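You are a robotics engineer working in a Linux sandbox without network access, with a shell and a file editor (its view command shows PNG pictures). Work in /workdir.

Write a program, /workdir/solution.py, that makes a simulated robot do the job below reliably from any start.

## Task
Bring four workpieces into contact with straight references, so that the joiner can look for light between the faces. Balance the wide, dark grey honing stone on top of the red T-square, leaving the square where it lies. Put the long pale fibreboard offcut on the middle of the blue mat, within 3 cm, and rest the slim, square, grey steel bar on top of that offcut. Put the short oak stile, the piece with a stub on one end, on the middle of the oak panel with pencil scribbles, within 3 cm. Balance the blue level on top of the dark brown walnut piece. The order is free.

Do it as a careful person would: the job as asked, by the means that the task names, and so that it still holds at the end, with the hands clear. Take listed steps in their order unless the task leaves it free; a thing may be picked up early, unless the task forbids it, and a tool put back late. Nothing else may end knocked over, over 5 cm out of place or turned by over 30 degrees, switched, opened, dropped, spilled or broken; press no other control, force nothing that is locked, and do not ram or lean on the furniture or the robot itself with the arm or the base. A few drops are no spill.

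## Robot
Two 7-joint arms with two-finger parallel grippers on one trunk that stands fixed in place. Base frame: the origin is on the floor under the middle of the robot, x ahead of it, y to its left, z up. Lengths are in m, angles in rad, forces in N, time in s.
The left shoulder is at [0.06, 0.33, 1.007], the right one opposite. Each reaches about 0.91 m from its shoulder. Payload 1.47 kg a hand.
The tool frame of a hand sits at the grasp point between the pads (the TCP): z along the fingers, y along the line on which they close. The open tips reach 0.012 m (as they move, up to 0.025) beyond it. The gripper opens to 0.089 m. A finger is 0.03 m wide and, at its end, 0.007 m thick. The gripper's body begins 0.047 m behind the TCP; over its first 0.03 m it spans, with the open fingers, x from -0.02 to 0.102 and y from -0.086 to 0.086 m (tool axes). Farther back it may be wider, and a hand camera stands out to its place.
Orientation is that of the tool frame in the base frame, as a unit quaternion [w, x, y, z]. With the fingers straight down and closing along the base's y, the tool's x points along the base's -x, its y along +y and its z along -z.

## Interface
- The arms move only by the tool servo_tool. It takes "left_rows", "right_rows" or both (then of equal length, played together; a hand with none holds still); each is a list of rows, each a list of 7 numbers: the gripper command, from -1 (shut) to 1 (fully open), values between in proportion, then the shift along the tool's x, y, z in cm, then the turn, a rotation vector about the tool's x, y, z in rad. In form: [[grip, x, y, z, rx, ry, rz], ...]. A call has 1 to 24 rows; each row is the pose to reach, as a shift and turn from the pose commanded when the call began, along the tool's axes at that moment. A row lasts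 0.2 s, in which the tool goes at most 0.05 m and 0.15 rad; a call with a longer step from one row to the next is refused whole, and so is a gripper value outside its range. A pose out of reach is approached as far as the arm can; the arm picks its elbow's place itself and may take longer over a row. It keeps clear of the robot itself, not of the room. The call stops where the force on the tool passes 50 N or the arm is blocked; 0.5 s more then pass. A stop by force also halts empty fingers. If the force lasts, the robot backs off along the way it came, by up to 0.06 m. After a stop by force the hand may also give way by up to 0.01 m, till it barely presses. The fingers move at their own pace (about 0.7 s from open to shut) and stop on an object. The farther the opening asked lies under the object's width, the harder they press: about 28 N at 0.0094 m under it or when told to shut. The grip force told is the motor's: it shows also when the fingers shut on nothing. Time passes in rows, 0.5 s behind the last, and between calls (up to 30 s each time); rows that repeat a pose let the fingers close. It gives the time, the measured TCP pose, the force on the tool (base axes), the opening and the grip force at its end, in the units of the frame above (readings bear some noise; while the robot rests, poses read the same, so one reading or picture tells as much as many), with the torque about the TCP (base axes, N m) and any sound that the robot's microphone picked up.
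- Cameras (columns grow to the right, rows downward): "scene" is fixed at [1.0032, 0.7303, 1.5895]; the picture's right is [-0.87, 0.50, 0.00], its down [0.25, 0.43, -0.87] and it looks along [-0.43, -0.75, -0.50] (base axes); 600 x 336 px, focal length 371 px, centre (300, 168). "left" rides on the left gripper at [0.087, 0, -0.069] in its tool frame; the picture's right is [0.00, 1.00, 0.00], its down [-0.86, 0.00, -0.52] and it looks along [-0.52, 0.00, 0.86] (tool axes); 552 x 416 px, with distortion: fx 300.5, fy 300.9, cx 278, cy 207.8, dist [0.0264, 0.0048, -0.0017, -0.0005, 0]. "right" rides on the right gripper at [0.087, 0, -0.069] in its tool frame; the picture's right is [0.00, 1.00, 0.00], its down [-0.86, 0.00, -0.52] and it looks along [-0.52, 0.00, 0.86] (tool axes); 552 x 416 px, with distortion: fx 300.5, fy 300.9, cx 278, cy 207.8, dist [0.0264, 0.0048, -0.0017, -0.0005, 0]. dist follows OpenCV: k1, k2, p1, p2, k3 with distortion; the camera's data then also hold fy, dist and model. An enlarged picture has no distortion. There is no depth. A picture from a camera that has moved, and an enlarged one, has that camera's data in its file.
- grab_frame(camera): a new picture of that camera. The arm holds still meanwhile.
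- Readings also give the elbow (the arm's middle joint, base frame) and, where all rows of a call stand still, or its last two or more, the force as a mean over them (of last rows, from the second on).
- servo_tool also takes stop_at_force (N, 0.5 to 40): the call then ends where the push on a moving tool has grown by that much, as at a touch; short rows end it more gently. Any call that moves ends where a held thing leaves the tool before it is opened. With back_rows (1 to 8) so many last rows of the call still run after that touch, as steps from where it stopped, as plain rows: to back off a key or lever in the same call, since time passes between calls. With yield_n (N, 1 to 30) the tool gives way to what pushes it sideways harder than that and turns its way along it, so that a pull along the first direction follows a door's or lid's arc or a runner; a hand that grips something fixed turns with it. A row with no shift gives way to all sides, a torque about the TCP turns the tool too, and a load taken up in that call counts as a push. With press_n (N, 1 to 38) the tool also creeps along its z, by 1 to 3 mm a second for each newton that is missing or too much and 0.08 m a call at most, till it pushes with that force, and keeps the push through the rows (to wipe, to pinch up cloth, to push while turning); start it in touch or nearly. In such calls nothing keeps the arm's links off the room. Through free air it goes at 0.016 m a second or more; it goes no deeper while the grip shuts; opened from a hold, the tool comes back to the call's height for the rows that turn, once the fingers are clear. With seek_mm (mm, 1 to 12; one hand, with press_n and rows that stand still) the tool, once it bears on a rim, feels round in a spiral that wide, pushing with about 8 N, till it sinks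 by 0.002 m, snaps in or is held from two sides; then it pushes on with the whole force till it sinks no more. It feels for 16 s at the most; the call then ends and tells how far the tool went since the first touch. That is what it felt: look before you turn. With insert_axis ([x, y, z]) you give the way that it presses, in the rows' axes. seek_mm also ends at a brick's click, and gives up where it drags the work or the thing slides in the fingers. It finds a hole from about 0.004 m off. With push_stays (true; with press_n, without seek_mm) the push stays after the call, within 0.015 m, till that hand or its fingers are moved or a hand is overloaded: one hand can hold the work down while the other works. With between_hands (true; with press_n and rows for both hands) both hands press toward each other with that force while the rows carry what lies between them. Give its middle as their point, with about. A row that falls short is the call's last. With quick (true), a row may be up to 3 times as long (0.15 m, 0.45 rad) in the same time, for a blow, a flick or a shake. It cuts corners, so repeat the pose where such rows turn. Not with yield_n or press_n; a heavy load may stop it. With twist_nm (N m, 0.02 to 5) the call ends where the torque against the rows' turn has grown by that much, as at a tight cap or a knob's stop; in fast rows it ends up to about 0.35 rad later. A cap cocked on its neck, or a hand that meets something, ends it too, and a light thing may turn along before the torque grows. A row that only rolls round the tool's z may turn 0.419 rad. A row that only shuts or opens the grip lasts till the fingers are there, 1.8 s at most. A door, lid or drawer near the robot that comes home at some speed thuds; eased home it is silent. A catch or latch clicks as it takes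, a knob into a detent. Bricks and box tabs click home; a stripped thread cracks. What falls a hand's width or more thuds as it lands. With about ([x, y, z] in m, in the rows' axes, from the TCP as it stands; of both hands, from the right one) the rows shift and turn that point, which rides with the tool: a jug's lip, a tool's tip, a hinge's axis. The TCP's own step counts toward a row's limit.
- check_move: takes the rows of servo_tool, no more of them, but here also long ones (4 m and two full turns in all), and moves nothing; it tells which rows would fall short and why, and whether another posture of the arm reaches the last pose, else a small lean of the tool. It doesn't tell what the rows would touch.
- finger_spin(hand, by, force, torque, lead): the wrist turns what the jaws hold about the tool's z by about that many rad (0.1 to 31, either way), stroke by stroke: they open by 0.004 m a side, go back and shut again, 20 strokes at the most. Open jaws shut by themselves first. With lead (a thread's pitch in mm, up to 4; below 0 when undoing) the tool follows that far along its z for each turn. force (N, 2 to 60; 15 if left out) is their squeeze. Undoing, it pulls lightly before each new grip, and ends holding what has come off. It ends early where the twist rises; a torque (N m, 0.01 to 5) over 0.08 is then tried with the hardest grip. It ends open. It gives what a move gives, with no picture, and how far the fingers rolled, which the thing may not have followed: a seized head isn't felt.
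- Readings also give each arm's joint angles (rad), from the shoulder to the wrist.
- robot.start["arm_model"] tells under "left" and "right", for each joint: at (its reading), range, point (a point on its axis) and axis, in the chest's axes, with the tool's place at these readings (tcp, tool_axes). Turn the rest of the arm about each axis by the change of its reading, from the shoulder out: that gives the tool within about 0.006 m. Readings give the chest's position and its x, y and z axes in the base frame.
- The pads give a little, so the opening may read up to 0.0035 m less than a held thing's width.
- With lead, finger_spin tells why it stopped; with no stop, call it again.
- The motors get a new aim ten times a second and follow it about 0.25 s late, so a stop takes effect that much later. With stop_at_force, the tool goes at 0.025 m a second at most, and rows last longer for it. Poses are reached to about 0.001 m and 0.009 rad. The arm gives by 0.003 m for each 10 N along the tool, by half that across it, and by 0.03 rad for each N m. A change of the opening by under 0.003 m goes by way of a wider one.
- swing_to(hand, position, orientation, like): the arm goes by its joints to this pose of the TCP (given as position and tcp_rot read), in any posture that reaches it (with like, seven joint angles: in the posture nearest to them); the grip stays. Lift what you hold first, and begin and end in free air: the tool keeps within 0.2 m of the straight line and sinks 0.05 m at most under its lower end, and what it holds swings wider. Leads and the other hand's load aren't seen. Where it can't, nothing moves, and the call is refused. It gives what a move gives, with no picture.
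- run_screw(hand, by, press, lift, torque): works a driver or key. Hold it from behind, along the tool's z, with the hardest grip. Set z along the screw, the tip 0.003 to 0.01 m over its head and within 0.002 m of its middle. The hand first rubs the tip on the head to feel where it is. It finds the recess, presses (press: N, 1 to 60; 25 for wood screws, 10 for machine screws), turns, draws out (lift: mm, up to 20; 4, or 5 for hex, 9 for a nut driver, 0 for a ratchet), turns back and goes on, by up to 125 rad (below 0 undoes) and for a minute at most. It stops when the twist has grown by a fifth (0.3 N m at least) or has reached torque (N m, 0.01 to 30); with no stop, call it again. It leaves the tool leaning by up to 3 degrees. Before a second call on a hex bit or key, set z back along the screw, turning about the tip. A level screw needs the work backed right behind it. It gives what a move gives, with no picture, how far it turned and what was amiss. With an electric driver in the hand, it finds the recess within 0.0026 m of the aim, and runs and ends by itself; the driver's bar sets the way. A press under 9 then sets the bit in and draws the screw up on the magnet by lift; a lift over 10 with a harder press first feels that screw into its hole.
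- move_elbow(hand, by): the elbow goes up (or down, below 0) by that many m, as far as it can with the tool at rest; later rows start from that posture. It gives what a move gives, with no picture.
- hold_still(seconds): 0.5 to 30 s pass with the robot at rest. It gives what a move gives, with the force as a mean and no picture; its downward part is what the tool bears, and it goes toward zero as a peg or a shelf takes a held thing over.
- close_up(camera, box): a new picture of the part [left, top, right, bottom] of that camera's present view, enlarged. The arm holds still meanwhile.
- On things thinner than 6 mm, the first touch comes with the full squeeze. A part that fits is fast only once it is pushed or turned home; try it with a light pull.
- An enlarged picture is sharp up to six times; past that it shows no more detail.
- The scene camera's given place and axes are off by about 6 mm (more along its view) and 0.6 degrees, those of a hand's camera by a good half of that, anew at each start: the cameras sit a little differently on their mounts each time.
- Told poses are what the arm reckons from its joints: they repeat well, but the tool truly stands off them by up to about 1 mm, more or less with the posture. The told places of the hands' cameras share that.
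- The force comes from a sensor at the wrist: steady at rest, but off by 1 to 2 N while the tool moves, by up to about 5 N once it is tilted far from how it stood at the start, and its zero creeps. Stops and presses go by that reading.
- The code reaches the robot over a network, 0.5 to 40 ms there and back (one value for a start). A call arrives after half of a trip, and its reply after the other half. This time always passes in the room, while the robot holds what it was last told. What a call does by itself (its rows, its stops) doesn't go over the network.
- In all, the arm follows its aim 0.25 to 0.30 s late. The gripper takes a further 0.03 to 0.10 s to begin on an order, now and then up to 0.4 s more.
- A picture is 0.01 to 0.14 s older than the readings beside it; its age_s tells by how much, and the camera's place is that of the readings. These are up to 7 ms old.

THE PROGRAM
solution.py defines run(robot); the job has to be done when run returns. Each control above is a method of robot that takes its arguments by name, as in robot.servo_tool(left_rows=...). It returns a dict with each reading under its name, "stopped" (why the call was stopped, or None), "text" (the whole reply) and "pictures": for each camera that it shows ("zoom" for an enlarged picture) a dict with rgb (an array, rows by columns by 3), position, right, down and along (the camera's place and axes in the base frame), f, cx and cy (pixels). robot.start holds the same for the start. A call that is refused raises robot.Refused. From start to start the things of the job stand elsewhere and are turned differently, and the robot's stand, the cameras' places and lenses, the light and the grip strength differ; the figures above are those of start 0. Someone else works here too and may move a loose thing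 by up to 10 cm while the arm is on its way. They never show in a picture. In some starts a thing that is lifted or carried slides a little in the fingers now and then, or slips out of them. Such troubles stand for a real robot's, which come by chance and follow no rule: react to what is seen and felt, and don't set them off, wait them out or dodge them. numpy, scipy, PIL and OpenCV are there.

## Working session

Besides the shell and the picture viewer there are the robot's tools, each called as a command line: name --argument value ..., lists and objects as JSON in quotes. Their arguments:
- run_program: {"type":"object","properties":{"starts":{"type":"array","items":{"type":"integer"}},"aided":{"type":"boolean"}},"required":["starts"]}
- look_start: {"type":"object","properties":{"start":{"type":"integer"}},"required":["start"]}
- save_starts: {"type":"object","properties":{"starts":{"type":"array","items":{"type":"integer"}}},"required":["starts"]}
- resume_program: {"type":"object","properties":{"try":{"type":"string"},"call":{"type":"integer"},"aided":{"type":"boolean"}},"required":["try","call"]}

Start 0 reads:
t: 0.0
left_position: [0.3149, 0.06, 1.2743]
left_tcp_rot: [0.0, 0.0, 1.0, 0.0]
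left_ft_force: [0.0, 0.0, 0.0]
left_moment: [0.0, 0.0, 0.0]
left_grip_width: 0.0888
left_grasp_force: 0.0
left_joint angles: [0.712, -0.113, 0.089, 1.241, 0.01, 2.014, -2.337]
left_elbow: [0.071, 0.3141, 1.3043]
right_position: [0.3529, -0.1709, 1.226]
right_tcp_rot: [0.001, 0.0, 1.0, 0.0]
right_ft_force: [0.0, 0.0, 0.0]
right_moment: [0.0, 0.0, 0.0]
right_grip_width: 0.0888
right_grasp_force: 0.0
right_joint angles: [1.168, -0.398, -0.447, 1.62, -0.178, 1.881, -2.445]
right_elbow: [0.053, -0.4028, 1.2951]
chest position: [-0.0001, -0.0001, 1.007]
chest axes: [[1.0, -0.0002, 0.0], [0.0002, 1.0, 0.0], [0.0, 0.0, 1.0]]
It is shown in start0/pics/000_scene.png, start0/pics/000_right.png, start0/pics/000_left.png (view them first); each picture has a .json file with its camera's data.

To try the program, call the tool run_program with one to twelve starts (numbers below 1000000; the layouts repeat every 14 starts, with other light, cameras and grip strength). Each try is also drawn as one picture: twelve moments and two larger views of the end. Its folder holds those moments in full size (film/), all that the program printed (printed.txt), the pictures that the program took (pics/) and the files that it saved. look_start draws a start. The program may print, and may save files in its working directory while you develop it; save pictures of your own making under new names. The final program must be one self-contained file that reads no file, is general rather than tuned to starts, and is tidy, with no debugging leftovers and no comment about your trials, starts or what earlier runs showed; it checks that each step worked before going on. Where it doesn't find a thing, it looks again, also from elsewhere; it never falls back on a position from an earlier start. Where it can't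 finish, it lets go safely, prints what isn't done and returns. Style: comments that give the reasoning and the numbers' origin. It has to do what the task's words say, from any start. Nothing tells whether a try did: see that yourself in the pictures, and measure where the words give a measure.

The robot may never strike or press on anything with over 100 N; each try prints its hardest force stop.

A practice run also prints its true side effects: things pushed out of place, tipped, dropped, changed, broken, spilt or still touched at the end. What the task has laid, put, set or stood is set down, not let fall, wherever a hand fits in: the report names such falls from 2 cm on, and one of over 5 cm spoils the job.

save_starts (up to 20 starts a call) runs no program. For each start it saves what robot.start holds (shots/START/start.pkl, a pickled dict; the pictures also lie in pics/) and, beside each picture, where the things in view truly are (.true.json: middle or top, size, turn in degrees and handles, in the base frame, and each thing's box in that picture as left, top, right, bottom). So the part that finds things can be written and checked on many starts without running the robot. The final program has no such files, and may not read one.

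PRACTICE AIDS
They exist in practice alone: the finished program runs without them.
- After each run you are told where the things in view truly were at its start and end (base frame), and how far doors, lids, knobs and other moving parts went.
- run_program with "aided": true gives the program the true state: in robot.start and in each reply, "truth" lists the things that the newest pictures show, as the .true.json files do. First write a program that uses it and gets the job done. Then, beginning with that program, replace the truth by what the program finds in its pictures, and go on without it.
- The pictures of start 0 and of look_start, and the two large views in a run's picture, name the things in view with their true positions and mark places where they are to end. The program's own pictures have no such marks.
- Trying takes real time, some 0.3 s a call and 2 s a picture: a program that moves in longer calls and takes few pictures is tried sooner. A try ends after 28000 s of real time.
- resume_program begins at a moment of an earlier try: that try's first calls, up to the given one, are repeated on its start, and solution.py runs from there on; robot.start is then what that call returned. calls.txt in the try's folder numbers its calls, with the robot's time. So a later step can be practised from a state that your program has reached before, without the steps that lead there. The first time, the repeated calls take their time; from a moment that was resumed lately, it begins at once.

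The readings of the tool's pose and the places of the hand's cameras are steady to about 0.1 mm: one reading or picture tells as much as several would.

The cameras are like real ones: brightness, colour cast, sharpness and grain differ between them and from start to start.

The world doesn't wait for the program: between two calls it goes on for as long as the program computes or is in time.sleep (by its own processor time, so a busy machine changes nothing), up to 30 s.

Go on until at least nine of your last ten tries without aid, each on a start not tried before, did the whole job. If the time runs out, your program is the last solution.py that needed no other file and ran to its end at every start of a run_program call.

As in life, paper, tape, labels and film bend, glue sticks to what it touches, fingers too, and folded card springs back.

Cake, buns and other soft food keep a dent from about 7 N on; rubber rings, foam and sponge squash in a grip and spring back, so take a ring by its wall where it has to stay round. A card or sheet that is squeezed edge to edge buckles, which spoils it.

```bash
cd /workdir; ls -laR . | head -50; for f in start0/pics/*.json; do echo $f; cat $f; echo; done; nproc; python3 -c "import cv2, scipy, numpy; print(cv2.__version__, scipy.__version__, numpy.__version__)"; pip list 2>/dev/null
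```

```text
.:
total 16
drwxr-xr-x  4 agent agent 4096 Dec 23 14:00 .
drwxr-xr-x 22 root  root  4096 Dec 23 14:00 ..
drwxr-xr-x  2 agent agent 4096 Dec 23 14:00 pics
drwxr-xr-x  3 agent agent 4096 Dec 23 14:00 start0

./pics:
total 8
drwxr-xr-x 2 agent agent 4096 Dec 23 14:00 .
drwxr-xr-x 4 agent agent 4096 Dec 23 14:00 ..

./start0:
total 12
drwxr-xr-x 3 agent agent 4096 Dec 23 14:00 .
drwxr-xr-x 4 agent agent 4096 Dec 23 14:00 ..
drwxr-xr-x 2 agent agent 4096 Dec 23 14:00 pics

./start0/pics:
total 868
drwxr-xr-x 2 agent agent   4096 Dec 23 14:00 .
drwxr-xr-x 3 agent agent   4096 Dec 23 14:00 ..
-rw-r--r-- 1 agent agent    272 Jan  1  1970 000_left.json
-rw-r--r-- 1 agent agent 259871 Jan  1  1970 000_left.png
-rw-r--r-- 1 agent agent    275 Jan  1  1970 000_right.json
-rw-r--r-- 1 agent agent 285683 Jan  1  1970 000_right.png
-rw-r--r-- 1 agent agent    196 Jan  1  1970 000_scene.json
-rw-r--r-- 1 agent agent 317248 Jan  1  1970 000_scene.png
start0/pics/000_left.json
{"position": [0.2287, 0.0598, 1.3433], "right": [-0.0006, 1.0, -0.0], "down": [0.8564, 0.0006, 0.5163], "along": [0.5163, 0.0003, -0.8564], "f": 300.5, "cx": 278.0, "cy": 207.8, "fy": 300.9, "dist": [0.0264, 0.0048, -0.0017, -0.0005, 0], "model": "radial", "age_s": 0.052}
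start0/pics/000_right.json
{"position": [0.265, -0.1703, 1.2937], "right": [0.0001, 1.0, -0.0008], "down": [0.8559, 0.0003, 0.5172], "along": [0.5173, -0.0008, -0.8559], "f": 300.5, "cx": 278.0, "cy": 207.8, "fy": 300.9, "dist": [0.0264, 0.0048, -0.0017, -0.0005, 0], "model": "radial", "age_s": 0.029}
start0/pics/000_scene.json
{"position": [1.0032, 0.7303, 1.5895], "right": [-0.8672, 0.498, 0.0], "down": [0.2492, 0.4339, -0.8658], "along": [-0.4312, -0.7508, -0.5003], "f": 370.6, "cx": 300.0, "cy": 168.0, "age_s": 0.05}
2
4.12.0 1.16.1 2.3.5
```

View /workdir/start0/pics/000_scene.png

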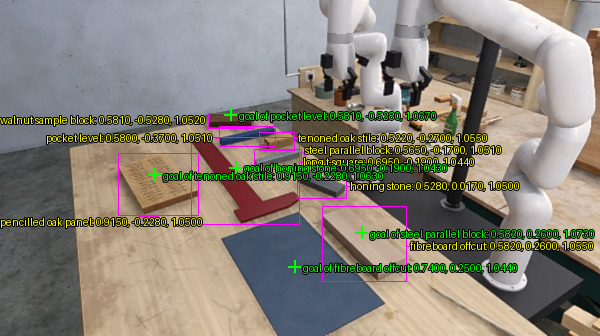

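View /workdir/start0/pics/000_right.png

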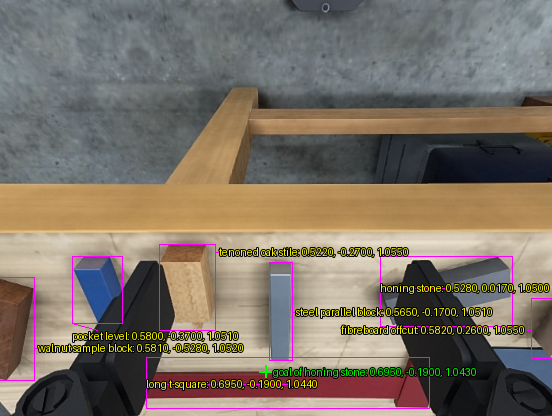

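View /workdir/start0/pics/000_left.png

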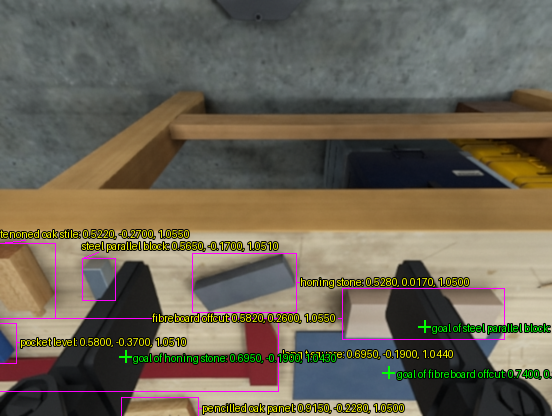

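save_starts --starts '[0,1,2,3,4,5,6,7,8,9,10,11,12,13,14,15,16,17,18,19]'

```text
shots/0: start.pkl, pics/000_scene.true.json, pics/000_right.true.json, pics/000_left.true.json
shots/1: start.pkl, pics/000_scene.true.json, pics/000_right.true.json, pics/000_left.true.json
shots/2: start.pkl, pics/000_scene.true.json, pics/000_right.true.json, pics/000_left.true.json
shots/3: start.pkl, pics/000_scene.true.json, pics/000_right.true.json, pics/000_left.true.json
shots/4: start.pkl, pics/000_scene.true.json, pics/000_right.true.json, pics/000_left.true.json
shots/5: start.pkl, pics/000_scene.true.json, pics/000_right.true.json, pics/000_left.true.json
shots/6: start.pkl, pics/000_scene.true.json, pics/000_right.true.json, pics/000_left.true.json
shots/7: start.pkl, pics/000_scene.true.json, pics/000_right.true.json, pics/000_left.true.json
shots/8: start.pkl, pics/000_scene.true.json, pics/000_right.true.json, pics/000_left.true.json
shots/9: start.pkl, pics/000_scene.true.json, pics/000_right.true.json, pics/000_left.true.json
shots/10: start.pkl, pics/000_scene.true.json, pics/000_right.true.json, pics/000_left.true.json
shots/11: start.pkl, pics/000_scene.true.json, pics/000_right.true.json, pics/000_left.true.json
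shots/12: start.pkl, pics/000_scene.true.json, pics/000_right.true.json, pics/000_left.true.json
shots/13: start.pkl, pics/000_scene.true.json, pics/000_right.true.json, pics/000_left.true.json
shots/14: start.pkl, pics/000_scene.true.json, pics/000_right.true.json, pics/000_left.true.json
shots/15: start.pkl, pics/000_scene.true.json, pics/000_right.true.json, pics/000_left.true.json
shots/16: start.pkl, pics/000_scene.true.json, pics/000_right.true.json, pics/000_left.true.json
shots/17: start.pkl, pics/000_scene.true.json, pics/000_right.true.json, pics/000_left.true.json
shots/18: start.pkl, pics/000_scene.true.json, pics/000_right.true.json, pics/000_left.true.json
shots/19: start.pkl, pics/000_scene.true.json, pics/000_right.true.json, pics/000_left.true.json
```

```bash
cd /workdir; ls -R shots/0; cat shots/0/pics/000_scene.true.json; echo; python3 -c "
import pickle
d=pickle.load(open('shots/0/start.pkl','rb'))
for k,v in d.items():
    if k=='pictures':
        for c,p in v.items(): print(c,{a:(b if a!='rgb' else b.shape) for a,b in p.items()})
    else: print(k,v)
"
```

```text
shots/0:
pics
start.pkl

shots/0/pics:
000_left.json
000_left.png
000_left.true.json
000_right.json
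000_right.png
000_right.true.json
000_scene.json
000_scene.png
000_scene.true.json
{"time_s": 0.0, "things": [{"name": "honing stone", "centre": [0.528, 0.017, 1.05], "size": [0.045, 0.13, 0.02], "yaw": -158.0, "tilt": 0, "foot_top_z": [1.04, 1.06], "box": [297, 170, 346, 198]}, {"name": "long t-square", "centre": [0.695, -0.19, 1.044], "size": [0.504, 0.01, 0.17], "yaw": -90.0, "tilt": 90, "foot_top_z": [1.037, 1.05], "box": [191, 137, 299, 224]}, {"name": "fibreboard offcut", "centre": [0.582, 0.26, 1.055], "size": [0.2, 0.07, 0.03], "yaw": -90.0, "tilt": 0, "foot_top_z": [1.04, 1.07], "box": [322, 206, 406, 281]}, {"name": "top side of the mat", "top": [0.74, 0.25, 1.044], "size": [0.32, 0.2], "yaw": -90.0}, {"name": "steel parallel block", "centre": [0.565, -0.17, 1.051], "size": [0.024, 0.022, 0.15], "yaw": -90.0, "tilt": 90, "foot_top_z": [1.04, 1.062], "box": [254, 149, 301, 169]}, {"name": "tenoned oak stile", "centre": [0.522, -0.27, 1.055], "size": [0.04, 0.03, 0.115], "yaw": -90.0, "tilt": 90, "foot_top_z": [1.04, 1.07], "box": [259, 132, 294, 150]}, {"name": "pencilled oak panel", "centre": [0.915, -0.228, 1.05], "size": [0.26, 0.14, 0.02], "yaw": -84.0, "tilt": 0, "foot_top_z": [1.04, 1.06], "box": [118, 153, 198, 215]}, {"name": "pocket level", "centre": [0.58, -0.37, 1.051], "size": [0.028, 0.022, 0.2], "yaw": -90.0, "tilt": 90, "foot_top_z": [1.04, 1.062], "box": [219, 126, 275, 146]}, {"name": "walnut sample block", "centre": [0.581, -0.528, 1.052], "size": [0.08, 0.16, 0.024], "yaw": -118.0, "tilt": 0, "foot_top_z": [1.04, 1.064], "box": [208, 113, 253, 128]}]}
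stopped None
text t: 0.0
left_position: [0.3149, 0.06, 1.2743]
left_tcp_rot: [0.0, 0.0, 1.0, 0.0]
left_ft_force: [0.0, 0.0, 0.0]
left_moment: [0.0, 0.0, 0.0]
left_grip_width: 0.0888
left_grasp_force: 0.0
left_joint angles: [0.712, -0.113, 0.089, 1.241, 0.01, 2.014, -2.337]
left_elbow: [0.071, 0.3141, 1.3043]
right_position: [0.3529, -0.1709, 1.226]
right_tcp_rot: [0.001, 0.0, 1.0, 0.0]
right_ft_force: [0.0, 0.0, 0.0]
right_moment: [0.0, 0.0, 0.0]
right_grip_width: 0.0888
right_grasp_force: 0.0
right_joint angles: [1.168, -0.398, -0.447, 1.62, -0.178, 1.881, -2.445]
right_elbow: [0.053, -0.4028, 1.2951]
chest position: [-0.0001, -0.0001, 1.007]
chest axes: [[1.0, -0.0002, 0.0], [0.0002, 1.0, 0.0], [0.0, 0.0, 1.0]]
t 0.0
left_position [0.3149, 0.06, 1.2743]
left_tcp_rot [0.0, 0.0, 1.0, 0.0]
left_ft_force [0.0, 0.0, 0.0]
left_moment [0.0, 0.0, 0.0]
left_grip_width 0.0888
left_grasp_force 0.0
left_joint angles [0.712, -0.113, 0.089, 1.241, 0.01, 2.014, -2.337]
left_elbow [0.071, 0.3141, 1.3043]
right_position [0.3529, -0.1709, 1.226]
right_tcp_rot [0.001, 0.0, 1.0, 0.0]
right_ft_force [0.0, 0.0, 0.0]
right_moment [0.0, 0.0, 0.0]
right_grip_width 0.0888
right_grasp_force 0.0
right_joint angles [1.168, -0.398, -0.447, 1.62, -0.178, 1.881, -2.445]
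right_elbow [0.053, -0.4028, 1.2951]
chest position [-0.0001, -0.0001, 1.007]
chest axes [[1.0, -0.0002, 0.0], [0.0002, 1.0, 0.0], [0.0, 0.0, 1.0]]
scene {'position': array([1.0032, 0.7303, 1.5895]), 'right': array([-0.8672,  0.498 ,  0.    ]), 'down': array([ 0.2492,  0.4339, -0.8658]), 'along': array([-0.4312, -0.7508, -0.5003]), 'f': 370.6, 'cx': 300.0, 'cy': 168.0, 'age_s': 0.05, 'rgb': (336, 600, 3)}
right {'position': array([ 0.265 , -0.1703,  1.2937]), 'right': array([ 1.e-04,  1.e+00, -8.e-04]), 'down': array([8.559e-01, 3.000e-04, 5.172e-01]), 'along': array([ 5.173e-01, -8.000e-04, -8.559e-01]), 'f': 300.5, 'cx': 278.0, 'cy': 207.8, 'fy': 300.9, 'dist': array([ 0.0264,  0.0048, -0.0017, -0.0005,  0.    ]), 'model': 'radial', 'age_s': 0.029, 'rgb': (416, 552, 3)}
left {'position': array([0.2287, 0.0598, 1.3433]), 'right': array([-6.e-04,  1.e+00, -0.e+00]), 'down': array([8.564e-01, 6.000e-04, 5.163e-01]), 'along': array([ 5.163e-01,  3.000e-04, -8.564e-01]), 'f': 300.5, 'cx': 278.0, 'cy': 207.8, 'fy': 300.9, 'dist': array([ 0.0264,  0.0048, -0.0017, -0.0005,  0.    ]), 'model': 'radial', 'age_s': 0.052, 'rgb': (416, 552, 3)}
arm_model {'left': {'at': [0.71175, -0.11362, 0.08831, 1.24041, 0.01117, 2.01428, -2.33717], 'range': [[-3.05433, 3.05433], [-2.02458, 2.05949], [-3.05433, 3.05433], [-0.05236, 3.15905], [-3.05433, 3.05433], [-1.65806, 3.10669], [-3.05433, 3.05433]], 'point': [[0.06, 0.33, 0.0], [0.06, 0.33, 0.0], [0.0348, 0.3517, 0.2911], [0.0712, 0.3143, 0.297], [0.2621, 0.1148, 0.5141], [0.2621, 0.1148, 0.5141], [0.3148, 0.0601, 0.4171]], 'axis': [[0.0, 0.0, -1.0], [0.6531, 0.7573, 0.0], [0.0859, -0.0741, -0.9935], [0.7169, 0.6971, 0.01], [-0.6266, 0.6505, -0.4293], [0.7202, 0.6937, 0.0], [-0.0001, 0.0002, 1.0]], 'slides': [False, False, False, False, False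, False, False], 'tcp': [0.3148, 0.0601, 0.2673], 'tool_axes': [[-1.0, -0.0003, -0.0001], [-0.0003, 1.0, -0.0002], [0.0001, -0.0002, -1.0]]}, 'right': {'at': [1.16693, -0.39881, -0.44611, 1.61879, -0.17837, 1.88112, -2.44451], 'range': [[-3.05433, 3.05433], [-2.02458, 2.05949], [-3.05433, 3.05433], [-0.05236, 3.15905], [-3.05433, 3.05433], [-1.65806, 3.10669], [-3.05433, 3.05433]], 'point': [[0.06, -0.33, 0.0], [0.06, -0.33, 0.0], [0.0153, -0.4346, 0.27], [0.0533, -0.4034, 0.2884], [0.2942, -0.2194, 0.4657], [0.2942, -0.2194, 0.4657], [0.3525, -0.1707, 0.3687]], 'axis': [[0.0, 0.0, 1.0], [-0.9196, 0.393, 0.0], [-0.1526, -0.3571, 0.9215], [-0.6733, 0.7201, 0.1675], [0.7299, 0.6114, 0.3057], [-0.6418, 0.7669, -0.0014], [0.0011, -0.0009, -1.0]], 'slides': [False, False, False, False, False, False, False], 'tcp': [0.3527, -0.1709, 0.219], 'tool_axes': [[-1.0, 0.0003, -0.0011], [0.0003, 1.0, -0.0009], [0.0011, -0.0009, -1.0]]}}
```

```bash
cd /workdir; mkdir -p dev; python3 -c "
import pickle,numpy as np,cv2
for n,rng in enumerate([range(0,6),range(6,12),range(12,18)]):
    ims=[pickle.load(open(f'shots/{i}/start.pkl','rb'))['pictures']['scene']['rgb'] for i in rng]
    ims=[cv2.resize(i,None,fx=1.5,fy=1.5,interpolation=cv2.INTER_CUBIC) for i in ims]
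    m=np.vstack([np.hstack(ims[i:i+2]) for i in range(0,6,2)])
    cv2.imwrite(f'dev/m{n}.png',m[...,::-1])
"
```

```text
(no output)
```

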